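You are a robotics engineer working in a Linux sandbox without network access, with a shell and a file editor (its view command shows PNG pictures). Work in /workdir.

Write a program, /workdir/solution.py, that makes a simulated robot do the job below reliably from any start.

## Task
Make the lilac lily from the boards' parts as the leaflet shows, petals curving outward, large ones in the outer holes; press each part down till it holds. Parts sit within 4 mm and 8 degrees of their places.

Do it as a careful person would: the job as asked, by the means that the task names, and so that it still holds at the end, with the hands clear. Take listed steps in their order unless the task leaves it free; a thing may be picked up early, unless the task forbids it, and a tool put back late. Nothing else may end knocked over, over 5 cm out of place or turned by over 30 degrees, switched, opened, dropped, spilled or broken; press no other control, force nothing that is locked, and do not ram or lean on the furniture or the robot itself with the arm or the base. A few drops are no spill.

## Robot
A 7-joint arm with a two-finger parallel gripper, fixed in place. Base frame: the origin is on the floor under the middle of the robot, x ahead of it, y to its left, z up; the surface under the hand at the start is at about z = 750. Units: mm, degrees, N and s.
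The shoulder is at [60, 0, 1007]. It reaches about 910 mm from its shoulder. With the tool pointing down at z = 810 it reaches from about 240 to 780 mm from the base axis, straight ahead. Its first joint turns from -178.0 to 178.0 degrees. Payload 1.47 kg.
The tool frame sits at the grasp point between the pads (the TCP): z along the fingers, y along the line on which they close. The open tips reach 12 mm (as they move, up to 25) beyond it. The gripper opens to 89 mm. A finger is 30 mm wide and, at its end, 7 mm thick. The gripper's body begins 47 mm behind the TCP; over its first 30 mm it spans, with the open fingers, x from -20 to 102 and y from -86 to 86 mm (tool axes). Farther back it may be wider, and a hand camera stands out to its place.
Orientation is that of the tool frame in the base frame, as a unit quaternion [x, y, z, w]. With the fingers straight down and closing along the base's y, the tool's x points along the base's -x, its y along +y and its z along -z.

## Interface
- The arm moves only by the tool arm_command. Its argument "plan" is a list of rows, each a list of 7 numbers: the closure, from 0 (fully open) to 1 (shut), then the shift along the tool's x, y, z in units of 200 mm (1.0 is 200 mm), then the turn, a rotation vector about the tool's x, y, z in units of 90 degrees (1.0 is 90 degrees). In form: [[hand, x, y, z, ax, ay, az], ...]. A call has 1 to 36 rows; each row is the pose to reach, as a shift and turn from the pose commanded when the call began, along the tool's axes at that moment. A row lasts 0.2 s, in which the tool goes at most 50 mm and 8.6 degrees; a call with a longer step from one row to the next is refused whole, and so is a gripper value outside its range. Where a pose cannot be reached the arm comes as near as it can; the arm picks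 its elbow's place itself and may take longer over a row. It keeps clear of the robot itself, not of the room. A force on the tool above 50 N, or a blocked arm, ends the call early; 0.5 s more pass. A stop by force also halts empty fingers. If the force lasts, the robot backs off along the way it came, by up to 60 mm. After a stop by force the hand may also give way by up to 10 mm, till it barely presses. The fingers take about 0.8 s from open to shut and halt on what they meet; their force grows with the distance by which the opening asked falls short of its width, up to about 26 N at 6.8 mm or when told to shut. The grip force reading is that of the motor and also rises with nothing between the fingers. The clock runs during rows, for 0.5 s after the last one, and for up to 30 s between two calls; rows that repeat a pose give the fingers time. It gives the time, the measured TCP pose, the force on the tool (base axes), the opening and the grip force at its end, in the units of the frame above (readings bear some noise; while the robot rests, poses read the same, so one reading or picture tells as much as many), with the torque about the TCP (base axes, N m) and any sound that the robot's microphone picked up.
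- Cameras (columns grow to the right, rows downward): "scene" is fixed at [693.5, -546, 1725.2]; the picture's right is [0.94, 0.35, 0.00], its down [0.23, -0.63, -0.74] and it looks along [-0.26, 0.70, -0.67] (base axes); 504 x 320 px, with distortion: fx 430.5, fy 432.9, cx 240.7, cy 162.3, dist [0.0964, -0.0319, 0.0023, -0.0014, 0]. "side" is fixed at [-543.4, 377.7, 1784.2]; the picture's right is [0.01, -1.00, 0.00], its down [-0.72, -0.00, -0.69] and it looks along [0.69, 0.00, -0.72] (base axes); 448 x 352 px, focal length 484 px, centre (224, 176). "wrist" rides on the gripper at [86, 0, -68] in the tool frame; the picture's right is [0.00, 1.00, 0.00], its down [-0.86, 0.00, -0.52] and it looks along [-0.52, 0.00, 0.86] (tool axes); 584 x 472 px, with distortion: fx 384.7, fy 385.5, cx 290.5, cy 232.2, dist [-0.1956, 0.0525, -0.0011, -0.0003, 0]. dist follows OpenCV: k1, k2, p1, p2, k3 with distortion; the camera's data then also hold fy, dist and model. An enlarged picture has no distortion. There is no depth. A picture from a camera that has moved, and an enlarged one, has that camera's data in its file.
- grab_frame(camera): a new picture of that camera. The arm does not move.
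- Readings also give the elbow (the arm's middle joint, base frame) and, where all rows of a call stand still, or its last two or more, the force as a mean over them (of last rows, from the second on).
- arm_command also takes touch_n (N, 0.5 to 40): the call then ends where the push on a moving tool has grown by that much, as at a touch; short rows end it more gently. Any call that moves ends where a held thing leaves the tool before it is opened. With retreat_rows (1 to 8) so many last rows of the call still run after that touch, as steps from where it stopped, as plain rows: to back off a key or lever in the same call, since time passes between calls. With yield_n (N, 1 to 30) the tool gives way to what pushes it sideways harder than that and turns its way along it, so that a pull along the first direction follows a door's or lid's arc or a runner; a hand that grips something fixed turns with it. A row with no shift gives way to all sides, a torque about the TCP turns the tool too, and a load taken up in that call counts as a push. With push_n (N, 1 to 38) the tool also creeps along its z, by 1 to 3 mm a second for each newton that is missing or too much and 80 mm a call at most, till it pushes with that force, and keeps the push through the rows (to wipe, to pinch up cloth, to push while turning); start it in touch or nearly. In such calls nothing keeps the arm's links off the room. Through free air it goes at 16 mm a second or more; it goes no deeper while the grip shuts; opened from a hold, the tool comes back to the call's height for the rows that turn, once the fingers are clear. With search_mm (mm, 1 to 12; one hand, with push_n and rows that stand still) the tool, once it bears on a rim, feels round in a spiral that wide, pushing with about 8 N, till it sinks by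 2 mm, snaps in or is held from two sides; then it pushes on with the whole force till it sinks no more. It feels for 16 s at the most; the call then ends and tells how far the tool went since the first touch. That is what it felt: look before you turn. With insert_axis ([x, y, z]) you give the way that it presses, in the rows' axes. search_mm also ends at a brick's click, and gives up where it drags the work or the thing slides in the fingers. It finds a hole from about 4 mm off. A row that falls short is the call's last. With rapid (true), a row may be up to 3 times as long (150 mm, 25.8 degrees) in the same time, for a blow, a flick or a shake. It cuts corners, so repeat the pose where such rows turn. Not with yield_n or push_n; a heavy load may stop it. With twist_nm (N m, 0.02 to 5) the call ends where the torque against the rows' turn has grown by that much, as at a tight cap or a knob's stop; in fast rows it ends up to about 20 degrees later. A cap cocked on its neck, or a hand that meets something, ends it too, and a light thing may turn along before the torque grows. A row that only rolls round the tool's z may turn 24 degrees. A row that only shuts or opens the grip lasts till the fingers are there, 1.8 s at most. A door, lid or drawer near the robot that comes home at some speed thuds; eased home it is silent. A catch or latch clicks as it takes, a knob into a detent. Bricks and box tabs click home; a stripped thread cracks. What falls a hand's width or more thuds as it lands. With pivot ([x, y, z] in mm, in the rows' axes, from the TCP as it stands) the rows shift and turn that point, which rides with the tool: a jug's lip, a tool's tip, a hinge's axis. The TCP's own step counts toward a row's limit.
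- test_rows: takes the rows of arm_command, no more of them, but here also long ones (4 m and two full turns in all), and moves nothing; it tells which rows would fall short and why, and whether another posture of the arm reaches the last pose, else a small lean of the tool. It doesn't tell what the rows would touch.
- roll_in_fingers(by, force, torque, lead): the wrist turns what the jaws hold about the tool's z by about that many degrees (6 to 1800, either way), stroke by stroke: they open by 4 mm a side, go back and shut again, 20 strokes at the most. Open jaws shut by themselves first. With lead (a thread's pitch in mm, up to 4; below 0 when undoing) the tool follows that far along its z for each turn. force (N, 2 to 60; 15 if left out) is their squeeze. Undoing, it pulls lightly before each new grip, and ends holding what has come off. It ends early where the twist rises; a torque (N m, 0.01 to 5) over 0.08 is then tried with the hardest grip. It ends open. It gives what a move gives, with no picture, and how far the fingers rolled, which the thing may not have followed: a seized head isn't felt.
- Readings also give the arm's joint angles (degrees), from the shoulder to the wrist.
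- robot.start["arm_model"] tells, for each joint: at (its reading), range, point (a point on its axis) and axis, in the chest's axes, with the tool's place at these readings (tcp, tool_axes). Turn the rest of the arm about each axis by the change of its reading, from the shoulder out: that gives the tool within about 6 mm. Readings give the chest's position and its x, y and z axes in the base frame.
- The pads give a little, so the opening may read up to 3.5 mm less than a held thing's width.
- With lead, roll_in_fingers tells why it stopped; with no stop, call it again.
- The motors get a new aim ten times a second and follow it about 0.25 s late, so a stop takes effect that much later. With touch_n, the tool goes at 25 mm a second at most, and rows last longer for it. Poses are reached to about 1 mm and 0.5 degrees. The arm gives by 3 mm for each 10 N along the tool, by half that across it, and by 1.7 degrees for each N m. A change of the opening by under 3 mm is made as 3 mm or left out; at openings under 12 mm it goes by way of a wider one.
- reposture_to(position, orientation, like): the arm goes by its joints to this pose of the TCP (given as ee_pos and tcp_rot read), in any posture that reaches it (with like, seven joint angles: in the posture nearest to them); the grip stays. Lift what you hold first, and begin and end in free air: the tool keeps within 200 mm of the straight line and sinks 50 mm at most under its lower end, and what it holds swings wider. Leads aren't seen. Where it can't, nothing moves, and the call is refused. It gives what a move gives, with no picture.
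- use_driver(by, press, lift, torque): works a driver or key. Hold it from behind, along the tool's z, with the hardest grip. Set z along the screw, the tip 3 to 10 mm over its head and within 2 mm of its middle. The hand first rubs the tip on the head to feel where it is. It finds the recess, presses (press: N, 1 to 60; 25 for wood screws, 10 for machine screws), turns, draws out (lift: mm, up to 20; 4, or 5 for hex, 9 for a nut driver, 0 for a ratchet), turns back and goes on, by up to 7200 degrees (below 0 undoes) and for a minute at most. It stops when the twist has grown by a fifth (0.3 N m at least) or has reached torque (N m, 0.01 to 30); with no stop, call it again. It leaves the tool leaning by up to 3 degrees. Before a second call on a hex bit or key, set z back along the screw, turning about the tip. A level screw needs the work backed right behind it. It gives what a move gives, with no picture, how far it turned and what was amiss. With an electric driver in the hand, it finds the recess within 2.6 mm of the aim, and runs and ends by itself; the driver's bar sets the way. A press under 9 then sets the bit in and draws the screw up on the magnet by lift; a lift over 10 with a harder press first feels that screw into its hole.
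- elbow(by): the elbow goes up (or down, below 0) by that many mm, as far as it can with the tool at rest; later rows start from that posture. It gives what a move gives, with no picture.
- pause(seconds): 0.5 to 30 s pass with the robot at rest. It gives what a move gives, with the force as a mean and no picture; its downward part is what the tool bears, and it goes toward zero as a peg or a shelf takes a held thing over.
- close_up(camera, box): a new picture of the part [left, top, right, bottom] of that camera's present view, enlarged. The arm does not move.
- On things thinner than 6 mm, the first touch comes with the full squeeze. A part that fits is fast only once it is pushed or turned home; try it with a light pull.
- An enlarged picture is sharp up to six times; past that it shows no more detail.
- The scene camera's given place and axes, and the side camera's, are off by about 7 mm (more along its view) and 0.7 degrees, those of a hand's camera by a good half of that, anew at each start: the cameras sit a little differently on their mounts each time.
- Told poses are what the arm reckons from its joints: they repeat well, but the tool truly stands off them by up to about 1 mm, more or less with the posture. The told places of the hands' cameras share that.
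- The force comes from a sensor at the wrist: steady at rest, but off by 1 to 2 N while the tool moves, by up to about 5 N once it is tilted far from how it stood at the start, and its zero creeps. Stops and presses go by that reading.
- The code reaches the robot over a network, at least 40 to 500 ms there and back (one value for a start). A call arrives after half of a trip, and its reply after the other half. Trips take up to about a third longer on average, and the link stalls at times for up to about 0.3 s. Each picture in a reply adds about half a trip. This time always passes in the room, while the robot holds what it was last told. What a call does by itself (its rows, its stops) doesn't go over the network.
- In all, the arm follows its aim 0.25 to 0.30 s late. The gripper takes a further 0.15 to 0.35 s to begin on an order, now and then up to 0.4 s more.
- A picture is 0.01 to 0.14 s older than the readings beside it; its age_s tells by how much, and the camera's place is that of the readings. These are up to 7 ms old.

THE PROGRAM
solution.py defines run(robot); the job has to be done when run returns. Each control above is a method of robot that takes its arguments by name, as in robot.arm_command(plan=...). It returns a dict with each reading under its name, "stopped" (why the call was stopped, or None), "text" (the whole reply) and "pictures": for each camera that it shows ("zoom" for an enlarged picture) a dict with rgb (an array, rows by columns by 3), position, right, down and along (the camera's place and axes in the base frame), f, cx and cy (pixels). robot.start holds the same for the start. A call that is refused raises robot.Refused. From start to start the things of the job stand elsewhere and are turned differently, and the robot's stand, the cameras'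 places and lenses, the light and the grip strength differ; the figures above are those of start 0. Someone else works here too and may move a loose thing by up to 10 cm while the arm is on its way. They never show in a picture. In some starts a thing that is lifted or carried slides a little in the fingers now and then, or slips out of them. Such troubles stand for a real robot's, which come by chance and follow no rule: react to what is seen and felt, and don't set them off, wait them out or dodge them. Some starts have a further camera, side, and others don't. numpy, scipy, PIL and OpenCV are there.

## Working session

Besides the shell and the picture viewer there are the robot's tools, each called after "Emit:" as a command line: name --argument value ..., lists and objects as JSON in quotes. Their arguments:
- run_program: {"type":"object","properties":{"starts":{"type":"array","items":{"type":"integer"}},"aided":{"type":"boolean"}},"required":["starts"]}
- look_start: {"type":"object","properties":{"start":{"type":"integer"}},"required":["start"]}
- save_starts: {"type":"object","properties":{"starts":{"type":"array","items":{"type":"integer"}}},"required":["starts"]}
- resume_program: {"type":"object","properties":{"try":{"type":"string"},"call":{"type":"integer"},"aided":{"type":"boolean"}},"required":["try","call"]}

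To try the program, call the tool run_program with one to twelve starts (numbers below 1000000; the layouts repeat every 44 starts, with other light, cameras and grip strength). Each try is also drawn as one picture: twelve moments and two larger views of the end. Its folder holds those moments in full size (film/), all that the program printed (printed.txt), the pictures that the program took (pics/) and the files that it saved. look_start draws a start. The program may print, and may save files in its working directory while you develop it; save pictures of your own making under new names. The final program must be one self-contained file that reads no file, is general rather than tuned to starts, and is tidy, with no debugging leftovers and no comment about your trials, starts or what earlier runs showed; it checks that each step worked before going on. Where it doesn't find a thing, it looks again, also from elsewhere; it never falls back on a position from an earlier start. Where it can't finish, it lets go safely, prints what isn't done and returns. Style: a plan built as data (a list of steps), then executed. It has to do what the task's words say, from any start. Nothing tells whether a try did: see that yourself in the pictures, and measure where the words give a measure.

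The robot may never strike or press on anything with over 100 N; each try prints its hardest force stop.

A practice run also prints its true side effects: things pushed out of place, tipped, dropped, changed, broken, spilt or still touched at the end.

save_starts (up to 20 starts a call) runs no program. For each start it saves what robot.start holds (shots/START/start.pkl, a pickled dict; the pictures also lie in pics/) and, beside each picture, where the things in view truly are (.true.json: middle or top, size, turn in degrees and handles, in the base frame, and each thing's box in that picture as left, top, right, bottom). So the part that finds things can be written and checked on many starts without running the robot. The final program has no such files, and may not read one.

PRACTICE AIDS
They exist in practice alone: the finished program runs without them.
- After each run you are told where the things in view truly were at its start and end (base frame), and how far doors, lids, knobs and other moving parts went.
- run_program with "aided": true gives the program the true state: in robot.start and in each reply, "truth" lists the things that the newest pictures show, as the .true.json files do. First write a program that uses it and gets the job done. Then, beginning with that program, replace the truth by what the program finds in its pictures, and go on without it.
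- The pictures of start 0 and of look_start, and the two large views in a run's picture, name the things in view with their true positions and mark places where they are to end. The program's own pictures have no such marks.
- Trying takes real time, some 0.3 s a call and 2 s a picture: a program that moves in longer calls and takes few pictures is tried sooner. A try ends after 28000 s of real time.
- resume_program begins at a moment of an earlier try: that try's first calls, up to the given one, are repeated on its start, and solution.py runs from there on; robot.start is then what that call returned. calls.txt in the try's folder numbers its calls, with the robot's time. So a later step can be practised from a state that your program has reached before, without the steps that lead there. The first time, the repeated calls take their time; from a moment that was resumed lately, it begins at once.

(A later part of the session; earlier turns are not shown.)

```bash
cd /workdir && cat src/4* src/5*
```

```text
# ---------------------------------------------------------------- free space

class Setback(Exception):
    """Something did not go as planned, and can be tried again."""


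class Stuck(Exception):
    """There is no way to go on."""


def hand_height(tool, opening):
    low, high, margin = hand_boxes(opening)
    up = tool[2, :3] * [1, -np.sign(tool[2, 1]), 1]
    return (tool[2, 3] + np.minimum(low * up, high * up).sum(1) - TABLE - 3 * margin).min()


class Space:
    """Tells how much room the hand, the arm and a carried part have among given points."""

    def __init__(self, points):
        self.points, self.columns = points, points.T.copy()
        self.tree = cKDTree(points)

    def hand_gap(self, tool, opening, sweep=0, closing=False):
        """With sweep, also on the way in along the tool's z; with closing, also between the pads."""
        low, high, margin = hand_boxes(opening)
        low[:, 2] -= sweep
        if closing:
            low[0, 1] = -high[0, 1]
        x, y, z = tool[:3, :3].T @ self.columns - (tool[:3, 3] @ tool[:3, :3])[:, None]
        y = abs(y)
        near = (z < 45) & (y < 115) & (abs(x) < np.where(z < -22, 140, 35))
        gaps = [np.maximum(low[:, k, None] - v[near], v[near] - high[:, k, None])
                for k, v in enumerate((x, y, z))]
        return (np.maximum(np.maximum(*gaps[:2]), gaps[2]) - margin[:, None]).min(initial=20)

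    def hand_room(self, tool, opening, sweep=0, closing=False):
        height = hand_height(tool, opening)
        return height if height < 0 else min(height, self.hand_gap(tool, opening, sweep, closing))

    def way_out(self, tool, opening):
        """How far the hand has to draw back to be clear."""
        return next((back for back in range(20, 110, 10) if self.hand_gap(
            tool @ shift(-back * Z), opening, closing=True) > 13), 110)

    def arm_room(self, q):
        tool, elbow, wrist = forward(q)
        centres = np.stack([tool[..., :3, 3] - back * tool[..., :3, 2] for back in (180, 245)]
                           + [wrist + t * (elbow - wrist) for t in np.linspace(0, 1, 6)], -2)
        reach = self.tree.query(centres, distance_upper_bound=120)[0]
        radii = np.r_[52, 55, 70, 60, 70, 80, 90, 90]
        return (np.minimum(reach, centres[..., 2] - TABLE - 15) - radii).min(-1)

    def part_gap(self, points):
        return self.tree.query(points, distance_upper_bound=40)[0].min(initial=40)

    def part_room(self, points):
        return min(self.part_gap(points), points[:, 2].min() - TABLE)

    def posture(self, tool, near, then=()):
        """Good joint angles for a pose, from which straight moves reach the poses that follow."""
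        options = postures(tool)
        if len(options):
            options = options[self.arm_room(options) > 12]
        cost = awkwardness(options) + 0.1 * abs(options - near).sum(1)
        for q in options[cost.argsort()[:9:4]]:
            end = q
            for goal in then:
                end = track(end, goal)
                if end is None or self.arm_room(end) < 5 or abs(end - q).max() > 50:
                    break
            else:
                return q
        return None

    def room_along(self, start, end, opening, load):
        q = np.linspace(start, end, int(abs(end - start).max() / 2.5) + 2)
        room = self.arm_room(q).min()
        for tool in forward(q)[0]:
            room = min(room, self.hand_room(tool, opening, closing=True))
            if load is not None:
                room = min(room, self.part_room(apply(tool, load)))
            if room < 0:
                break
        return room

    def route(self, start, end, opening, load):
        """Postures to go through, by the lowest way that has room."""
        wanted = np.clip(min(self.room_along(q, q, opening, load) for q in (start, end)) - 2, 1, 15)
        for level in (0, 170, 240, 310, 380, None):
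            first, last = (tucked(q) if level is None else raised(q, TABLE + level)
                           for q in (start, end))
            for via in ([[]] if level == 0 else [[first], [last], [first, last]]):
                way = [start, *via, end]
                if all(self.room_along(a, b, opening, load) > wanted for a, b in zip(way, way[1:])):
                    return way[1:]
        return None


def raised(q, height):
    """The posture with the tool at least that high, drawn in as far as the reach demands."""
    tool = forward(q)[0]
    for inward in (0, 50, 110, 180):
        step = max(0, height - tool[2, 3]) * Z - inward * unit(tool[:3, 3] * [1, 1, 0])
        found = track(q, shift(step) @ tool)
        if found is not None:
            return found
    return q


def tucked(q):
    return np.array([heading(forward(q)[0][:3, 3] - SHOULDER), 0, 0, 90, 0, 90, q[6]])


# ---------------------------------------------------------------- the arm

class Arm:
    """The robot's controls, in poses of the base frame."""

    def __init__(self, robot):
        self.robot = robot
        self.snaps = 0
        self.read(robot.start, np.eye(4))
        self.asked = self.opening

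    def read(self, reply, aim):
        self.reply = reply
        self.tool = frame(Rotation.from_quat(reply["tcp_rot"]).as_matrix(), reply["ee_pos"])
        arrived = length((aim - self.tool)[:3, 3]) < 2.5 and turn_between(aim, self.tool) < 1.5
        self.aim = aim if arrived and not reply.get("stopped") else self.tool
        self.joints = np.array(reply["joint angles"], float)
        self.force = np.array(reply["ft_force"], float)
        self.opening, self.squeeze = reply["gripper_width"], reply["gripper_force"]
        self.snaps += str(reply.get("heard")).count("snap") - str(reply.get("heard")).count("pop")

    def rows(self, motions, **options):
        closure = float(np.clip(1 - self.asked / OPEN, 0, 1))
        plan = [[closure, *(motion / [200, 200, 200, 90, 90, 90]).tolist()] for motion in motions]
        self.read(self.robot.arm_command(plan=plan, **options), self.aim @ twist(motions[-1]))
        return not self.reply["stopped"]

    def fingers(self, opening):
        if opening != self.asked:
            self.asked = opening
            self.rows(np.zeros((1, 6)))

    def move(self, goal, step=30, **options):
        """Goes straight to a pose, by so many mm a row; tells whether nothing stopped it."""
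        motion = untwist(inverse(self.aim) @ goal)
        count = int(min(36, max(length(motion[:3]) / step, length(motion[3:]) / 7.5) + 1))
        return self.rows(np.outer(np.arange(1, count + 1) / count, motion), **options)

    def move_by(self, offset, step=30, **options):
        return self.move(shift(offset) @ self.aim, step, **options)

    def press(self, force, unloaded, **options):
        """Presses down, then eases off; `unloaded` is the upward force that is read in free air."""
        self.rows(np.zeros((6, 6)), push_n=float(np.clip(force + unloaded, 1, 38)),
                  insert_axis=(-self.tool[2, :3]).tolist(), **options)
        for _ in range(4):
            if self.force[2] - unloaded > 4:
                self.move_by((self.force[2] - unloaded) / 3.2 * Z)
        self.aim = self.tool

    def swing(self, q, splits=2):
        """Goes by the joints, in halves where the whole way is too curved or is refused."""
        if abs(q - self.joints).max() < 0.5:
            return True
        tools = forward(np.linspace(self.joints, q, 15))[0]
        path, goal = tools[:, :3, 3], tools[-1]
        sag = min(path[0, 2], path[-1, 2]) - path[:, 2].min()
        bow = length(path - np.linspace(path[0], path[-1], 15)).max()
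        if sag < 35 and bow < 150:
            try:
                self.read(self.robot.reposture_to(
                    position=goal[:3, 3].tolist(), like=q.tolist(),
                    orientation=Rotation.from_matrix(goal[:3, :3]).as_quat().tolist()), goal)
                return not self.reply["stopped"]
            except self.robot.Refused:
                pass
        if not splits:
            end = track(self.joints, goal)
            return end is not None and abs(end - q).max() < 20 and self.move(goal, 45)
        return self.swing((self.joints + q) / 2, splits - 1) and self.swing(q, splits - 1)


class Camera:
    """Takes views with one of the robot's cameras."""

    def __init__(self, arm, name):
        self.arm, self.name, self.lens = arm, name, arm.robot.start["pictures"][name]
        self.fixed = name != "wrist"
        self.mount = np.eye(4)
        self.doubt = np.array((8, 8, 15, 1, 1, 1) if self.fixed else (4, 4, 6, 0.5, 0.5, 0.5))

    def box_around(self, points):
        lens, size = self.lens, np.array(self.lens["rgb"].shape[1::-1])
        pose = camera_pose(lens) if self.fixed else self.arm.tool @ CAMERA
        seen = apply(inverse(pose @ self.mount), points)
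        rays = (seen[:, :2] / np.maximum(seen[:, 2:], 1)).clip(-1, 1)
        bulge = np.polyval([*lens.get("dist", [0, 0])[1::-1], 1], length(rays) ** 2)
        pixels = (rays * bulge[:, None] * lens["f"] + [lens["cx"], lens["cy"]]).clip(0, size)
        half = (np.ptp(pixels, axis=0) / 2 + (8 if self.fixed else 45)).clip(size / 12, size / 2)
        middle = ((pixels.min(0) + pixels.max(0)) / 2).clip(half, size - half)
        return np.r_[middle - half, middle + half].astype(int).tolist()

    def view(self, points, screens=np.zeros((0, 4))):
        """A view enlarged to the points; `screens` are balls that may stand in the way."""
        arm = self.arm
        reply = arm.robot.close_up(camera=self.name, box=self.box_around(points))
        view = View(reply["pictures"]["zoom"], self.mount, points.mean(0))
        if self.fixed:
            view.mark_hand(arm.tool, hand_corners(arm.opening))
            view.mark_balls(np.vstack([arm_balls(arm.joints), screens]))
        else:
            view.mark_hand(view.told @ inverse(CAMERA), hand_corners(arm.opening)[:, :4])
        return view


# ---------------------------------------------------------------- what is on the table

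def board_pattern(x, y):
    return 2 * ((abs(x) < 120) & (abs(y) < 75)) - 1 * ((abs(x) < 140) & (abs(y) < 95))


def holder_pattern(x, y):
    return 2 * (np.hypot(x, y) < 55) - 1 * (np.hypot(x, y) < 75)


def leaflet_pattern(x, y):
    return (y < 90) * (2 * ((abs(x) < 140 + 0.15 * y) & (y > 0)) - 1 * ((abs(x) < 175) & (y > -30)))


def within(centre, radius):
    return lambda points: length((points - centre)[..., :2]) < radius


def surroundings(point, radius):
    """Points that mark out a flat space around a point."""
    return np.vstack([point + spin(2, range(0, 360, 30))[:, :3, :3] @ [radius, 0, z] for z in (-20, 60)])


def viewpoints(point, distance, tool, views):
    """Tool poses that look at a point; those that are handy and unlike earlier views cost least."""
    bearing, elevation, roll = np.array(list(product(
        range(0, 360, 30), (82, 70, 58, 46, 34), range(0, 360, 30)))).T
    cameras = (shift(point) @ spin(2, bearing) @ spin(1, 270 - elevation) @ spin(2, roll)
               @ shift(-distance * Z))
    tools = cameras @ inverse(CAMERA)
    cost = between(tools[:, :3, 2], -Z) + 0.15 * turn_between(tools, tool)
    for view in views:
        cost += 4 * np.maximum(0, 48 - between(cameras[:, :3, 2], point - view.pose[:3, 3]))
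    return zip(cost, tools)


def cheapest(options, judge, patience):
    """Judges (cost, ...) options, cheap ones first, until so many have passed; returns the best."""
    passed = []
    for option in sorted(options, key=lambda option: option[0]):
        if len(passed) == patience or any(best.cost < option[0] + 3 for best in passed):
            break
        passed += filter(None, [judge(*option)])
    return min(passed, key=lambda best: best.cost, default=None)


Stance = namedtuple("Stance", "cost posture")


class Bench:
    """Keeps track of the things on the table, and takes the hand safely among them."""

    def __init__(self, robot, kinds):
        self.arm = Arm(robot)
        self.kinds = kinds
        self.wrist = Camera(self.arm, "wrist")
        self.fixed = [Camera(self.arm, name) for name in robot.start["pictures"] if name != "wrist"]
        self.things, self.flower = [], []
        self.held = self.lost_at = None
        self.leaflet = np.zeros((0, 3))
        tops = [camera.lens["position"] for camera in self.fixed]
        self.masts = np.vstack([np.linspace([*top[:2], TABLE], top, 60) for top in tops])

    def the(self, kind):
        return next(thing for thing in self.flower + self.things if thing.kind is kind)

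    def loose_parts(self):
        return [thing for thing in self.things
                if thing.kind.freedom is LOOSE and thing not in self.flower]

    def space(self, without=()):
        return Space(np.vstack([self.masts, self.leaflet]
                               + [thing.skin for thing in self.things if thing not in without]))

    def travel(self, q):
        """Goes to a posture; tells whether there was a way."""
        arm = self.arm
        load = apply(inverse(self.held.tool), self.held.skin[::5]) if self.held else None
        space = self.space()
        way = space.route(arm.joints, q, arm.opening, load)
        if not way and space.room_along(arm.joints, arm.joints, arm.opening, load) < 15:
            arm.move(max(shift(50 * Z) @ arm.aim, arm.aim @ shift(-50 * Z),
                         key=lambda tool: space.hand_room(tool, arm.opening, closing=True)), 5, touch_n=6)
            way = space.route(arm.joints, q, arm.opening, load)
        if way and not all(arm.swing(posture) for posture in way):
            raise Setback("the arm was stopped on its way")
        return bool(way)

    def open_wide(self):
        """Takes empty fingers out of the camera's view as far as there is room."""
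        arm, space = self.arm, self.space()
        for opening in (OPEN, 65, 45):
            if not self.held and arm.asked < opening - 5 and space.hand_room(arm.tool, opening) > 6:
                arm.fingers(opening)

    def views(self, points, cameras=None):
        """Views of the points as the arm stands, by all cameras unless some are named."""
        screens = np.c_[self.leaflet, np.full(len(self.leaflet), 12)]
        views = [camera.view(points, screens) for camera in cameras or [self.wrist, *self.fixed]]
        if self.held:
            self.held.follow(self.arm.tool)
            for view in views:
                view.hidden |= cv2.dilate(view.silhouette(self.held), None,
                                          iterations=int(2 * view.scale) + 1)
        return views

    def look_at(self, point, distance, views=()):
        """The given views and, if the arm can take it, one more from another side."""
        arm, space = self.arm, self.space()

        def judge(cost, tool):
            if tool[2, 3] > TABLE + 150 and space.hand_room(tool, OPEN, closing=True) > 15:
                q = space.posture(tool, arm.joints)
                if q is not None and awkwardness(q) < 30:
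                    return Stance(cost + 0.2 * abs(q - arm.joints).max(), q)

        stance = cheapest(viewpoints(point, distance, arm.tool, views), judge, 12)
        if stance and self.travel(stance.posture):
            self.open_wide()
            return [*views, *self.views(surroundings(point, distance), [self.wrist])]
        return list(views)

    def overview(self, bearings):
        views = []
        for bearing in sorted(bearings, reverse=bool(heading(self.arm.tool[:3, 3]) > 15)):
            camera = spin(2, bearing) @ shift([450, 0, TABLE + 480]) @ spin(1, 170) @ spin(2, -90)
            q = self.space().posture(camera @ inverse(CAMERA), self.arm.joints)
            if q is not None and self.travel(q):
                views += self.views(surroundings(apply(camera, 480 * Z), 600), [self.wrist])
        return views

    def take_stock(self):
        """Finds the boards, the holder and the leaflet, then the parts around the boards."""
        views = []
        for bearings in ((-22, 12, 46), (-55, -5, 30, 75)):
            views += self.overview(bearings)
            if self.find_furniture(views):
                break
        else:
            raise Setback("the boards, the holder and the leaflet were not all found")
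        boards = sorted(self.things[:2], key=lambda b: length(b.middle - self.arm.tool[:3, 3]))
        surveys = []
        for board, other in (boards, boards[::-1]):
            surveys.append(self.survey(board.middle, 400))
            views += surveys[-1] + self.views(np.vstack([other.skin, self.the(HOLDER).skin]), self.fixed)
        for board, survey in zip(boards, surveys):
            self.find_again(board, survey[:-len(self.fixed)])
        calibrate([self.wrist], self.things, [v for v in views if v.mount is self.wrist.mount], 10)
        for camera in self.fixed:
            aim_roughly(camera.mount, boards, views)
        calibrate([self.wrist, *self.fixed], self.things, views, 10)
        for board, survey in zip(boards, surveys):
            for colour in (lilac,) if board.kind is PETAL_BOARD else (green, white):
                self.find_parts(colour, survey, board.middle, 270)
        calibrate([self.wrist, *self.fixed], self.things, views, 3)

    def find_furniture(self, views):
        """The petal board is to the left, the stem board to the right, the leaflet behind them."""
        in_reach, yaws = within(0, 850), range(0, 180, 4)
        score, first = find_patch(views, wood, 8, board_pattern, yaws, in_reach)
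        if score < 0.3:
            return False
        score, second = find_patch(views, wood, 8, board_pattern, yaws, lambda points: (
            within(first[:3, 3], 650)(points) & ~within(first[:3, 3], 280)(points)
            & in_reach(points) & ~within(0, 300)(points)))
        if score < 0.3:
            return False
        right, left = sorted([first, second], key=lambda pose: heading(pose[:3, 3]))
        row = shift((left + right)[:3, 3] / 2) @ spin(2, heading((right - left)[:3, 3]))
        score, holder = find_patch(views, pale, 16, holder_pattern, [0], within(row[:3, 3], 230))
        other_score, leaflet = find_patch(
            views, pale, 0, leaflet_pattern, heading(row[:3, 0]) + np.arange(-24, 25, 3),
            within(apply(row, 200 * Y), 220))
        if min(score, other_score) < 0.4:
            return False
        left, right = (pose @ spin(2, 180 * (pose[:3, 0] @ row[:3, 0] < 0)) for pose in (left, right))
        self.flower = [Thing(HOLDER, holder)]
        self.things = [Thing(PETAL_BOARD, left), Thing(STEM_BOARD, right), *self.flower]
        self.leaflet = apply(leaflet @ spin(0, -30), Shape().box((-152, -5, 0), (152, 10, 420), 12).skin)
        return True

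    def survey(self, point, distance):
        """Three views from the wrist, then one from each fixed camera."""
        views = []
        for _ in range(3):
            views = self.look_at(point, distance, views)
        return views + self.views(surroundings(point, 0.6 * distance), self.fixed)

    def group(self, thing):
        """A thing and all that is fast to it."""
        fast = [other for other in self.flower if other.kind is not LEAVES]
        return fast if thing in fast else [thing]

    def confirm(self, base, views):
        """Refines the place of a board or of the flower; tells whether it is clearly still there."""
        return Fit(self.group(base), views, self.things, SETTLED).solve(4) > 0.55

    def find_again(self, base, views):
        """Searches for a board, or for the flower, around where it was."""
        moved = self.flower if base in self.flower else [base]
        base, before = moved[0], Fit(moved, views, self.things, SETTLED)
        before.equations(1)
        if before.match > 0.6:
            return
        height, pattern = (16, holder_pattern) if base.kind is HOLDER else (8, board_pattern)
        yaws = heading(base.pose[:3, 0]) + np.arange(-44, 45, 4)
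        score, found = find_patch(views, base.kind.colour, height, pattern, yaws,
                                  within(base.middle, 130))
        turns = range(-60, 61, 20) if len(moved) > 2 else [0]
        changes = [np.eye(4)] + [(shift((found - base.pose)[:3, 3]) @ about(base.middle, spin(2, yaw))
                                  if base.kind is HOLDER else found @ inverse(base.pose))
                                 for yaw in turns if score > 0.3]
        trials = [[Thing(thing.kind, change @ thing.pose) for thing in moved] for change in changes]
        others = [thing for thing in self.things if thing not in moved]
        best = max((Fit(trial, views, others + trial) for trial in trials), key=lambda fit: fit.solve(10))
        if best.match > base.kind.likely and best.matched > 1.2 * before.matched + 20:
            for thing, copy in zip(moved, best.things):
                thing.pose = copy.pose

    def glance_at(self, base, cameras=None):
        """Looks, as the arm stands, whether a board or the flower has been moved."""
        group = self.group(base)
        points = np.vstack([surroundings(group[0].middle, 160), *(thing.skin for thing in group)])
        self.find_again(base, self.views(points, cameras))

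    def forget(self, part):
        self.things.remove(part)
        self.flower = [thing for thing in self.flower if thing is not part]
        self.lost_at = part.middle

    def find_parts(self, colour, views, centre, radius):
        """Checks the known parts of a colour near a spot, and looks there for the missing ones."""
        for part in self.loose_parts():
            if part.kind.colour is colour and within(centre, radius)(part.middle):
                shown = coloured_share(views, colour, part.skin)[1] > 1
                if shown.mean() > 0.7 and Fit([part], views, self.things).solve() < part.kind.likely:
                    self.forget(part)
        stand = self.the(STEM_BOARD)
        for kind, hole in zip((STEM, STAMENS), stand.kind.shape.holes):
            part = Thing(kind, stand.pose @ shift([*hole[:2], 8]))
            if kind in self.missing(colour) and Fit([part], views, self.things).solve() > kind.likely:
                self.things.append(part)
        if self.missing(colour):
            self.things += discover(self.missing(colour), views, centre, radius, self.things)

    def missing(self, colour):
        kinds = [kind for kind in self.kinds if kind.colour is colour]
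        for thing in self.things:
            if thing.kind in kinds:
                kinds.remove(thing.kind)
        return kinds

    def look_again(self, colour, spot, distance=260):
        views = self.survey(spot, distance)
        if len(views) > 1:
            for base in self.things[:3]:
                if within(spot, 130)(base.skin).mean() > 0.3:
                    self.find_again(base, views)
            self.find_parts(colour, views, spot, 0.6 * distance)

    def locate(self, kind):
        """The loose parts of a kind. If none is known, searches ever farther afield."""
        home, other = self.the(PETAL_BOARD), self.the(STEM_BOARD)
        if kind.colour is not lilac:
            home, other = other, home
        spots = [] if self.lost_at is None else [self.lost_at]
        spots += [home.middle, self.the(HOLDER).middle,
                  *apply(home.pose, list(product((-150, 150), (110, -110), [0]))), other.middle]
        for spot in spots:
            if not any(part.kind is kind for part in self.loose_parts()):
                self.look_again(kind.colour, np.r_[spot[:2], TABLE + 20], 330)
        return [part for part in self.loose_parts() if part.kind is kind]
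```

```bash
cd /workdir && cat src/6* src/7* src/8* src/9*
```

```text
# ---------------------------------------------------------------- ways to hold the parts

# hold: the tool's pose in the part's frame. lead: the same from its foot, once it is squeezed.
# shut: the opening that is asked for. rolls: the fingers turn the part square to them as they close.
# serves: the most that it is good for.
Grip = namedtuple("Grip", "hold lead width shut rolls serves cost")
MOVE, STAND, HOME = range(3)
BLADES = {LARGE: LARGE_BLADE, SMALL: SMALL_BLADE}
FLATTEST = 0.48


def between_pads(points, tool, opening):
    """Those points, in the tool frame, that the pads would close on."""
    local = apply(inverse(tool), points)
    behind_tips = tip_depth(opening) - local[:, 2]
    return local[(abs(local[:, 0]) < 15) & (behind_tips > 0) & (behind_tips < 38)]


def grips_at(kind, site, leans, depths, shut=0.0, rolls=False, serves=HOME, cost=0):
    """Grips that close along a site's y, lean from its -z and reach beyond it by the depths."""
    grips = []
    for lean, depth, flip in product(leans, depths, (0, 180)):
        tool = site @ spin(1, 180 + lean) @ spin(2, flip) @ shift((depth - tip_depth(16)) * Z)
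        across = between_pads(kind.shape.skin, tool @ shift(rolls * (19 - depth) * Z), 16)[:, 1]
        width = np.ptp(across)
        hold = tool @ shift([0, across.min() + width / 2, tip_depth(16) - tip_depth(width)])
        lead = inverse(Thing(kind, np.eye(4), hold, FLATTEST).foot) @ hold
        grips.append(Grip(hold, lead, width, shut * width, rolls, serves,
                          cost + 1.5 * (max(depths) - depth)))
    return grips


def face_site(blade, station):
    spine, normal = blade_spine(blade)
    return shift(spine[station]) @ aligning(-Y, normal[station])


def edge_site(blade, station):
    return shift(apply(face_site(blade, station), -4 * Y)) @ spin(2, 90)


def both_ways(*angles):
    return sorted({sign * angle for angle in angles for sign in (1, -1)})


def round_grips(kind, height, leans, depths, **how):
    return [grip for yaw in range(0, 180, 15) for grip in grips_at(
        kind, shift(height * Z) @ spin(2, yaw), both_ways(*leans), depths, **how)]


def petal_grips(kind, edges, reach):
    """A petal is pressed home by its edges; the pads have to reach so far over its widest place."""
    blade, grips = BLADES[kind], []
    for station in (3, 4, 5, 6, 7, 9):
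        depths = [depth for depth in range(-6, 9, 2) if depth + blade.widths[station] > 7]
        grips += grips_at(kind, face_site(blade, station), both_ways(55, 65, 75, 90, 115), depths,
                          rolls=True, serves=STAND if station < 9 else MOVE, cost=4 * abs(station - 5))
    for station in edges:
        for grip in grips_at(kind, edge_site(blade, station), range(-150, 151, 15), (2, 5, 8, 11, 14)):
            x, _, z = apply(inverse(grip.hold), edge_site(blade, 7)[:3, 3])
            cover = min(tip_depth(grip.width) - z, 19 - abs(x))
            grips.append(grip._replace(serves=HOME if cover > reach else STAND,
                                       cost=2.5 * max(0, 12 - cover)))
    return grips


def leaf_grips():
    """The leaf pair is held lightly, as its bore closes in a firm grip."""
    grips = grips_at(LEAVES, shift(10 * Z), both_ways(0, 15, 30, 45, 150, 180), (-4, -1, 2, 5), shut=0.87)
    grips = [grip for grip in grips if grip.width < 15]
    for yaw in (90, -90):
        grips += grips_at(LEAVES, spin(2, yaw) @ face_site(LEAF_BLADE, 5), both_ways(70, 90),
                          (0, 3, 6, 9), shut=0.55, rolls=True, cost=20)
    return grips


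def rough_grips(part):
    """Firm grips on any stretch of a part as it lies, to take it to where it can be gripped well."""
    shape, level, grips = part.kind.shape, frame(part.pose[:3, :3].T), []
    for point, yaw, tilt in product(shape.sample(14), range(0, 180, 30), (0, 30, -30)):
        site = shift(point) @ level @ spin(2, yaw) @ spin(0, tilt)
        for grip in grips_at(part.kind, site, both_ways(0, 25, 50), (5, 9), serves=MOVE):
            _, y, z = between_pads(shape.skin, grip.hold, grip.width).T
            contact = max(z[side * y > (side * y).max() - 1.5].min() for side in (1, -1))
            bite = tip_depth(grip.width) - contact
            if grip.width < 50 and bite > 1:
                grips.append(grip._replace(cost=20 + grip.width + 6 * max(0, 7 - bite)))
    return grips


GRIP_MAKERS = {
    STEM: lambda: (round_grips(STEM, 122, (0, 15, 30), [12])
                   + round_grips(STEM, 67, (45, 55, 65), range(-4, 9, 2), cost=15)),
    LEAVES: leaf_grips,
    CALYX: lambda: round_grips(CALYX, 28, (0, 15, 30, 45, 60, 90, 135, 180), (5, 9)),
    LARGE: lambda: petal_grips(LARGE, (4, 6, 7, 8, 9), 9),
    SMALL: lambda: petal_grips(SMALL, (5, 7, 8, 9), -2),
    STAMENS: lambda: round_grips(STAMENS, 92, (0, 15, 30, 45, 55), range(-3, 13, 3))}


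@lru_cache
def grips_of(kind):
    return GRIP_MAKERS[kind]()


# ---------------------------------------------------------------- choosing grips and seats

HOVER = 10      # the gap over a seat at which a part is lined up
LIFT = 60       # a part is lifted by this much before it is carried
APPROACH = 70   # the hand takes a last look from this far behind a grip
PLAY = 8        # the fingers open at least this much wider than a part


class Seat(namedtuple("Seat", "base spot turn depth final cost", defaults=[0, False, 0])):
    """A place for a part on a base; the part goes on or in by `depth`."""

    @property
    def pose(self):
        base = self.base.pose
        return shift(apply(base, self.spot)) @ spin(2, heading(base[:3, 0])) @ self.turn


Pick = namedtuple("Pick", "cost part grip opening posture seat")
Placing = namedtuple("Placing", "cost seat posture")

# Which way may be up, in a part's own frame, when it is set on the table; the handiest ways first.
# From the last of them, petals and leaves tip over onto their sides.
PETAL_RESTS = [[(1, -0.45, 0.3), (-1, -0.45, 0.3), (0, -1, 0.6)],
               [(side * x, y, z) for side in (1, -1)
                for x, y, z in ((1, 0.3, -0.1), (0.8, 0.4, 0.5), (0.5, 0.3, 0.8))]]
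RESTS = {LARGE: PETAL_RESTS, SMALL: PETAL_RESTS, CALYX: [[Z], [X, Y, -X, -Y]],
         LEAVES: [[Z], [(0, 1, 0.25), (0, -1, 0.25)], [(1, 0, 0.1), (-1, 0, 0.1)]]}


def pick_pose(part, grip):
    """Where the tool goes for a grip, and how wide the part is between the fingers there."""
    tool, skin = part.pose @ grip.hold, part.skin
    if grip.rolls:
        pinched = apply(tool, between_pads(skin, tool, grip.width))
        roll = untwist(aligning(tool[:3, 1], tool[:3, 1] * [1, 1, 0]))
        tool = about(pinched[pinched[:, 2].argmin()], twist(roll / max(1, length(roll) / 50))) @ tool
    local = apply(inverse(tool), skin)
    across = np.r_[0, local[(abs(local[:, 0]) < 17) & (local[:, 2] < tip_depth(16) + 2), 1]]
    return tool @ shift((across.min() + across.max()) / 2 * Y), min(np.ptp(across), OPEN - PLAY)


def release_opening(grip):
    return grip.width + (3 if grip.rolls else 1) * PLAY


class Planner:
    """Finds a grip on a part and a seat for it that the arm has room and reach for."""

    def __init__(self, bench, step, part):
        self.bench, self.step, self.part = bench, step, part
        self.space = bench.space([part])
        self.homeless, self.trials = set(), 0
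        self.own = Space(part.kind.shape.skin)

    def destinations(self, up):
        """Lists of seats, best first, for a part that lay with `up` on top."""
        yield self.final_seats() if self.part.kind is self.step.part else []
        yield [] if self.part.kind in (LEAVES, CALYX) else self.stands()
        handier = True
        for ups in RESTS.get(self.part.kind, []):
            handier = handier and between(np.array(ups), up).min() > 45
            yield sum(map(self.free_spots, ups), []) if handier else []
        yield self.free_spots(up)

    def final_seats(self):
        step, bench = self.step, self.bench
        base = bench.the(step.base)
        offset = heading(bench.the(step.facing).pose[:3, 0]) - heading(base.pose[:3, 0])
        seats = [Seat(base, spot, spin(2, offset + yaw), step.depth, True) for spot, yaw in step.places]
        taken = [thing.pose[:3, 3] for thing in bench.things
                 if thing.kind is step.part and thing is not self.part]
        return [seat for seat in seats if all(length(seat.pose[:3, 3] - at) > 12 for at in taken)]

    def stands(self):
        """The free holes of the boards."""
        seats, skin = [], self.own.points[::5]
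        for base in map(self.bench.the, (STEM_BOARD, PETAL_BOARD)):
            around = self.bench.space([self.part, base])
            holes = [Seat(base, hole - 15 * Z, spin(2, yaw), 16.5)
                     for hole in base.kind.shape.holes for yaw in range(0, 360, 20)]
            seats += [seat for seat in holes if around.part_gap(apply(seat.pose, skin)) > 8]
        return seats

    def free_spots(self, up):
        """Spots on the bare table, beside and between the boards."""
        base, turn = self.bench.the(PETAL_BOARD), aligning(up, Z) @ shift(-self.part.kind.shape.middle)
        turn = shift(-apply(turn, self.own.points)[:, 2].min() * Z) @ turn
        spots = np.array(list(product(range(-90, 480, 30), range(10, 190, 30), [0])))
        places = apply(base.pose, spots)
        cost = 0.1 * abs(length(places[:, :2]) - 520) - self.space.tree.query(places)[0].clip(0, 80)
        return [Seat(base, spot + drop * Z, spin(2, yaw) @ turn, cost=drop)
                for spot in spots[cost.argsort()[:4:3]] for drop in (1, 12, 25)
                for yaw in range(0, 360, 45)]

    @cached_property
    def rough_grips(self):
        return rough_grips(self.part)

    def best_pick(self, seats, avoid):
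        """The best grip on the part for these seats, if possible unlike those to avoid."""
        part, ups = self.part, np.unique(np.round([seat.turn[2, :3] for seat in seats], 3), axis=0)
        grips = [grip for grip in grips_of(part.kind) + ([] if seats[0].depth else self.rough_grips)
                 if self.suits(grip, seats[0])]
        holds, rolls = np.array([grip.hold for grip in grips]), [grip.rolls for grip in grips]
        tools = part.pose @ holds
        first, slant = between(tools[:, :3, 2], -Z), abs(tools[:, 2, 1])
        last = between(holds[:, None, :3, 2], -ups).min(1)
        hides_foot = (holds[:, :3, 0] * holds[:, :3, 3]).sum(1) > 5
        costs = ([grip.cost for grip in grips] + 0.15 * first + (first - 48).clip(0) + 0.3 * last
                 + (last - 60).clip(0) + 25 * slant ** 2 + 25 * hides_foot * bool(seats[0].depth)
                 + 25 * sum(turn_between(holds, other.hold) < 12 for other in avoid))
        usable = (first < 65) & (last < 100) & (slant < np.where(rolls, 0.85, 0.7))
        self.trials = 0
        return cheapest([(costs[k], grips[k]) for k in np.flatnonzero(usable)],
                        lambda cost, grip: self.pick(cost, grip, part, seats), 4)

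    def suits(self, grip, seat):
        return grip.serves >= (HOME if seat.final else STAND if seat.depth else MOVE)

    def pick(self, cost, grip, part, seats):
        if id(grip) in self.homeless if seats[0].final else self.trials > 600:
            return None
        space, (tool, width) = self.space, pick_pose(part, grip)
        opening, shut, joints = width + PLAY, 0.7 * grip.width, self.bench.arm.joints
        if min(hand_height(tool, opening), hand_height(tool, shut)) < 1.5:
            return None
        room = space.hand_gap(tool, opening, APPROACH, closing=True)
        if (room < 1.5 or space.hand_gap(tool, shut) < 1.5
                or self.own.hand_gap(inverse(part.pose) @ tool, opening) < 1.5):
            return None
        posture = space.posture(tool @ shift(-APPROACH * Z), joints, [tool, shift(LIFT * Z) @ tool])
        if posture is None:
            return None
        placing = self.best_placing(seats, grip, posture, 2)
        if not placing:
            self.homeless.update([id(grip)] * seats[0].final)
            return None
        cost += (2 * max(0, 4 - room) + 0.3 * awkwardness(posture) + 0.02 * abs(posture - joints).max()
                 + placing.cost)
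        wider = min(OPEN, opening + 6)
        has_room = space.hand_gap(tool, wider, APPROACH) >= min(room, 4) and hand_height(tool, wider) > 1
        return Pick(cost, part, grip, wider if has_room else opening, posture, placing.seat)

    def best_placing(self, seats, grip, posture, patience=6):
        options, start = [], forward(posture)[0]
        for seat in seats:
            tool = seat.pose @ grip.lead
            backward = -tool[:2, 2] @ unit(tool[:2, 3])
            if self.suits(grip, seat) and (seat.depth or abs(tool[2, 1]) < 0.85):
                options.append((15 * max(0, backward + 0.3) + 0.02 * turn_between(tool, start)
                                + 0.005 * length((tool - start)[:3, 3]) + seat.cost, seat, tool))
        return cheapest(options, lambda *option: self.placing(*option, grip, posture), patience)

    def placing(self, cost, seat, tool, grip, near):
        space, opening, hover = self.space, release_opening(grip), shift((seat.depth + HOVER) * Z)
        if hand_height(tool, opening) < 1.5 or not len(postures(hover @ tool)):
            return None
        self.trials += 1
        room = space.hand_gap(tool, opening, APPROACH)
        if (room < 1.5 or space.hand_gap(hover @ tool, grip.width) < 1.5
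                or space.posture(hover @ tool, near, [tool]) is None):
            return None
        back = max(space.way_out(tool, opening), self.own.way_out(grip.lead, opening))
        skin, inward = apply(hover @ seat.pose, self.own.points[::4]), -unit(tool[:3, 3] * [1, 1, 0])
        for entry in (20 * Z, 45 * Z, 20 * Z + 60 * inward, 20 * Z + 70 * seat.pose[:3, 1],
                      75 * Z + 60 * inward, 80 * Z):
            way = np.linspace(0.2, 1, 9)[:, None, None] * entry + skin
            start = shift(entry) @ hover @ tool
            if (space.part_room(way[-1]) > 15 and space.hand_room(start, grip.width) > 15
                    and space.part_room(way.reshape(-1, 3)) > 2):
                posture = space.posture(start, near, [hover @ tool, tool, tool @ shift(-back * Z)])
                if posture is not None:
                    return Placing(cost + 4 * max(0, 6 - room) + 0.3 * awkwardness(posture)
                                   + 0.02 * abs(posture - near).max(), seat, posture)
        return None



# ---------------------------------------------------------------- doing it

class Florist:
    """Carries out the steps."""

    def __init__(self, bench):
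        self.bench, self.arm = bench, bench.arm
        self.grip = self.lay_up = None
        self.measured = False
        self.tried_grips, self.placings = [], []

    def carry_out(self, step):
        """Picks and places until a part is home."""
        self.tried_grips = []
        for _ in range(24):
            try:
                if not self.bench.held:
                    self.pick_up(self.choose_pick(step))
                if self.put_down(step):
                    return
            except Setback as setback:
                print(f"{step.part.name}: {setback}")
        raise Stuck(f"the {step.part.name} could not be put in its place")

    def choose_pick(self, step):
        """The pick that takes a part farthest without being awkward, or one that clears the way."""
        bench = self.bench
        parts = bench.locate(step.part)
        neighbours = [other for other in bench.loose_parts() if other not in parts
                      and any(Space(part.skin).part_gap(other.skin) < 30 for part in parts)]
        for candidates, budget in ((parts, 100 + 20 * len(self.tried_grips)), (parts + neighbours, np.inf)):
            planners = [Planner(bench, step, part) for part in candidates]
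            for choices in zip_longest(*(p.destinations(p.part.pose[2, :3]) for p in planners)):
                picks = [planner.best_pick(seats, self.tried_grips)
                         for planner, seats in zip(planners, choices) if seats]
                picks = [pick for pick in picks if pick and (pick.cost < budget or not pick.seat.depth)]
                if picks:
                    return min(picks, key=lambda pick: pick.cost)
        raise Stuck(f"no {step.part.name} could be {'gripped' if parts else 'found'}")

    def pick_up(self, pick):
        bench, arm, part = self.bench, self.arm, pick.part
        self.grip, self.placings = pick.grip, []
        if not bench.travel(pick.posture):
            self.tried_grips.append(pick.grip)
            raise Setback("there is no way to it")
        bench.open_wide()
        before = part.skin
        match = Fit([part], bench.views(before), bench.things, NUDGED).solve(4)
        if match < part.kind.likely or length(part.skin - before).mean() > 6:
            bench.look_again(part.kind.colour, before.mean(0))
            raise Setback("it was not where it had been seen")
        tool = pick_pose(part, pick.grip)[0]
        sunk = 1.5 - min(hand_height(tool, pick.opening), hand_height(tool, 0.7 * pick.grip.width))
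        tool = shift(max(0, sunk) * Z) @ tool
        self.lay_up = part.pose[2, :3]
        self.tried_grips.append(pick.grip)
        arm.fingers(pick.opening)
        if not (arm.move(tool @ shift(-35 * Z)) and arm.move(tool, 4, touch_n=5)):
            if length((tool - arm.tool)[:3, 3]) > 3:
                self.lose(part, "the fingers met something")
        arm.fingers(pick.grip.shut)
        arm.rows(np.zeros((3, 6)))
        bench.things.remove(part)
        bench.held, self.measured = part, bool(pick.seat.depth)
        part.pose, part.tool = arm.tool @ inverse(pick.grip.hold), arm.tool
        for _ in range(2):
            if arm.move(shift(LIFT * Z) @ tool, 10):
                break
        self.check_hold()

    def feels_part(self):
        return self.arm.opening > 1.5 and self.arm.squeeze > 0.35

    def check_hold(self, also=np.zeros((0, 3))):
        """Makes sure that the part is in the fingers. If it is bound for a hole, measures how it
        sits there, and returns the views, which also show the given points."""
        bench, arm, part = self.bench, self.arm, self.bench.held
        part.follow(arm.tool)
        part.scale = np.clip(arm.opening / self.grip.width, FLATTEST, 1)
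        if self.measured:
            expected, views = part.pose, bench.views(np.vstack([part.skin, also]))
            if self.fit_in_hand(views) > part.kind.likely - 0.1 * self.feels_part():
                return views
            part.pose, self.measured = expected, False
            if self.feels_part():
                raise Setback("it sits askew in the fingers")
        if not self.feels_part():
            self.lose(part, "it is not in the fingers")
        return None

    def fit_in_hand(self, views):
        """The part is squashed between the pads, and may have slid down or swivelled there."""
        bench, arm, part = self.bench, self.arm, self.bench.held
        downhill = np.degrees(np.arctan2(-arm.tool[2, 0], -arm.tool[2, 2]))
        pads = arm.tool @ shift(12 * Z) @ spin(1, downhill)
        slips = [pads @ shift(slide * Z) @ spin(1, swivel) @ inverse(pads) @ part.pose
                 for swivel in (0, 20, -20, 45, -45) for slide in (0, 12)]
        return best_fit(part, slips, views, bench.things, 8, freedom=IN_HAND, pads=pads)

    @property
    def hold(self):
        """The tool's pose as seen from the foot of the held part."""
        return inverse(self.bench.held.foot) @ self.bench.held.tool

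    def lose(self, part, why):
        """Lets go, and looks where the part is now."""
        self.let_go()
        self.bench.forget(part)
        self.bench.look_again(part.kind.colour, np.r_[part.middle[:2], TABLE + 20], 300)
        raise Setback(why)

    def put_down(self, step):
        """Takes the held part home if it can, else to where it can be gripped better."""
        bench, arm, part = self.bench, self.arm, self.bench.held
        seat = self.carry(step)
        self.line_up(seat)
        snaps, unloaded = arm.snaps, arm.force[2]
        if seat.depth:
            self.insert(seat, unloaded)
        self.lower(seat, 3 * (self.grip.rolls and seat.depth > 0), 4, 3)
        if seat.final and step.press:
            self.press_home(seat, step.press, snaps, unloaded)
        snaps = arm.snaps
        self.let_go()
        if seat.final and arm.snaps >= snaps:
            bench.flower.append(part)
        self.inspect(part, seat)
        return part in bench.flower

    def carry(self, step):
        """Carries the part to the best kind of seat that has not failed too often in this grip."""
        bench = self.bench
        bench.glance_at(bench.the(HOLDER), bench.fixed)
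        planner = Planner(bench, step, bench.held)
        grip = self.grip._replace(lead=self.hold)
        for rank, seats in enumerate(planner.destinations(self.lay_up)):
            if seats and self.placings.count(rank) < 3 and (self.measured or not seats[0].depth):
                placing = planner.best_placing(seats, grip, self.arm.joints)
                self.placings.append(rank)
                try:
                    if placing and bench.travel(placing.posture):
                        return placing.seat
                except Setback:
                    self.check_hold()
                    raise
        raise Stuck(f"there is nowhere to put the {bench.held.kind.name}")

    def above(self, seat, height):
        return shift(height * Z) @ seat.pose @ self.hold

    def foot_offset(self, seat):
        return (self.arm.tool @ inverse(self.hold) - seat.pose)[:3, 3]

    def sight(self, seat):
        """Measures the held part and its seat in the same pictures."""
        bench, planned = self.bench, seat.pose
        around = np.vstack([thing.skin for thing in bench.group(seat.base)])
        views = self.check_hold(around[length(around - planned[:3, 3]) < 70])
        if seat.depth and not bench.confirm(seat.base, views):
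            bench.glance_at(seat.base)
            if length((seat.pose - planned)[:3, 3]) > 10:
                self.back_out(seat, "its seat has been moved")

    def line_up(self, seat):
        """Brings the part over the seat."""
        arm = self.arm
        for _ in range(4):
            self.sight(seat)
            goal = self.above(seat, seat.depth + HOVER)
            near = length((goal - arm.tool)[:3, 3]) < 30 and turn_between(goal, arm.tool) < 10
            if arm.move(goal, 5, touch_n=4) and near:
                return
        self.back_out(seat, "it could not be lined up")

    def lower(self, seat, height, force, step):
        """Goes down to a height over the seat, or to a touch; tells whether it got there."""
        self.arm.move_by((height - self.foot_offset(seat)[2]) * Z, step, touch_n=force)
        return self.foot_offset(seat)[2] < height + 2

    def insert(self, seat, unloaded):
        """Starts the part on its way in, and looks that it is in. At a second try it feels for the hole."""
        arm = self.arm
        self.lower(seat, seat.depth - 9, 3, 2)
        if self.foot_offset(seat)[2] > seat.depth - 4:
            arm.press(6, unloaded, **({"search_mm": 4} if self.placings[-1] in self.placings[:-1] else {}))
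        self.sight(seat)
        offset = self.foot_offset(seat)
        if offset[2] > seat.depth - 4 or length(offset[:2]) > 6:
            self.back_out(seat, "it did not find the hole")

    def press_home(self, seat, force, snaps, unloaded):
        """Presses till the part snaps in; if nothing is heard, tries it with a light pull."""
        arm = self.arm
        for more in (0, 8):
            if arm.snaps == snaps:
                arm.press(force + more, unloaded)
        pressed = arm.tool
        if arm.snaps == snaps:
            if arm.move_by(8 * Z, 1, touch_n=5):
                self.back_out(seat, "it did not snap in")
            arm.move(pressed, 3)

    def back_out(self, seat, why):
        self.arm.move_by((seat.depth + HOVER + 20 - self.foot_offset(seat)[2]) * Z, 10)
        raise Setback(why)

    def let_go(self):
        """Opens the fingers and draws the hand back till it is clear."""
        bench, arm, part = self.bench, self.arm, self.bench.held
        if part:
            part.pose, part.scale = arm.tool @ inverse(self.hold), 1.0
            bench.things.append(part)
            bench.held = None
        arm.fingers(max(arm.asked, release_opening(self.grip)))
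        arm.move(arm.aim @ shift(-bench.space().way_out(arm.tool, arm.opening) * Z), 12)

    def inspect(self, part, seat):
        """Looks where a part has ended up that was let go on a seat."""
        bench, spot = self.bench, apply(seat.pose, part.kind.shape.middle)
        bench.open_wide()
        views = bench.views(np.vstack([surroundings(spot, 75), part.skin]))
        bench.confirm(seat.base, views)
        poses = [seat.pose, part.pose] + [seat.pose @ spin(2, yaw) for yaw in range(20, 360, 20) if seat.depth]
        if coloured_share(views, part.kind.colour, part.skin)[1].mean() < 1.7:
            views = bench.look_at(spot, 230, views)
        if best_fit(part, poses, views, bench.things) < part.kind.likely + 0.2:
            views = bench.survey(spot, 280)
            bench.find_again(seat.base, views)
            if best_fit(part, [seat.pose, part.pose], views, bench.things) < part.kind.likely:
                bench.forget(part)
                bench.find_parts(part.kind.colour, views, spot, 170)
        astray = length((part.pose - seat.pose)[:3, 3]) > 4 or between(part.pose[:3, 2], Z) > 8
        if part in bench.flower and (astray or part.kind in BLADES and turn_between(part.pose, seat.pose) > 8):
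            bench.flower.remove(part)

    def withdraw(self, step):
        """Lays down what is still held, and takes the hand clear."""
        bench, arm = self.bench, self.arm
        self.measured, self.placings = False, []
        with suppress(Setback, Stuck):
            if bench.held:
                self.put_down(step)
        if bench.held:
            arm.move_by((TABLE - arm.tool[2, 3]) * Z, 5, touch_n=3)
            self.let_go()
        with suppress(Setback):
            bench.travel(raised(arm.joints, TABLE + 380))


# ---------------------------------------------------------------- the plan

# A part goes on a base, in one of the places (spot on the base, turn from the thing it is facing),
# goes on or in by depth, and is pressed with so many newtons till it snaps; with 0, it slides home.
Step = namedtuple("Step", "part base facing places depth press")


def any_turn(height, every=15):
    return [(height * Z, yaw) for yaw in range(0, 360, every)]


def curving_outward(radius, first):
    return [(spot, heading(spot) - 90) for spot in ring(radius, first, 20.5)]


PLAN = [Step(STEM, HOLDER, HOLDER, any_turn(20), 30, 22),
        Step(LEAVES, STEM, STEM, any_turn(75), 65, 0),
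        Step(CALYX, STEM, LEAVES, any_turn(126, 60), 14, 26),
        *[Step(LARGE, CALYX, CALYX, curving_outward(16.5, 90), 17.5, 16)] * 3,
        *[Step(SMALL, CALYX, CALYX, curving_outward(10.5, 30), 17.5, 16)] * 3,
        Step(STAMENS, CALYX, CALYX, any_turn(20.5), 17.5, 16)]


def outstanding(bench):
    """The steps whose parts are not in the flower."""
    built = [thing.kind for thing in bench.flower]
    return [step for k, step in enumerate(PLAN) if PLAN[:k + 1].count(step) > built.count(step.part)]


def run(robot):
    bench = Bench(robot, [step.part for step in PLAN])
    florist, step = Florist(bench), PLAN[0]
    try:
        bench.take_stock()
        for step in PLAN:
            florist.carry_out(step)
    except (Setback, Stuck) as trouble:
        print(trouble)
    florist.withdraw(step)
    if outstanding(bench):
        print("Not done:", ", ".join(step.part.name for step in outstanding(bench)))
    else:
        print("The lily is complete.")
```

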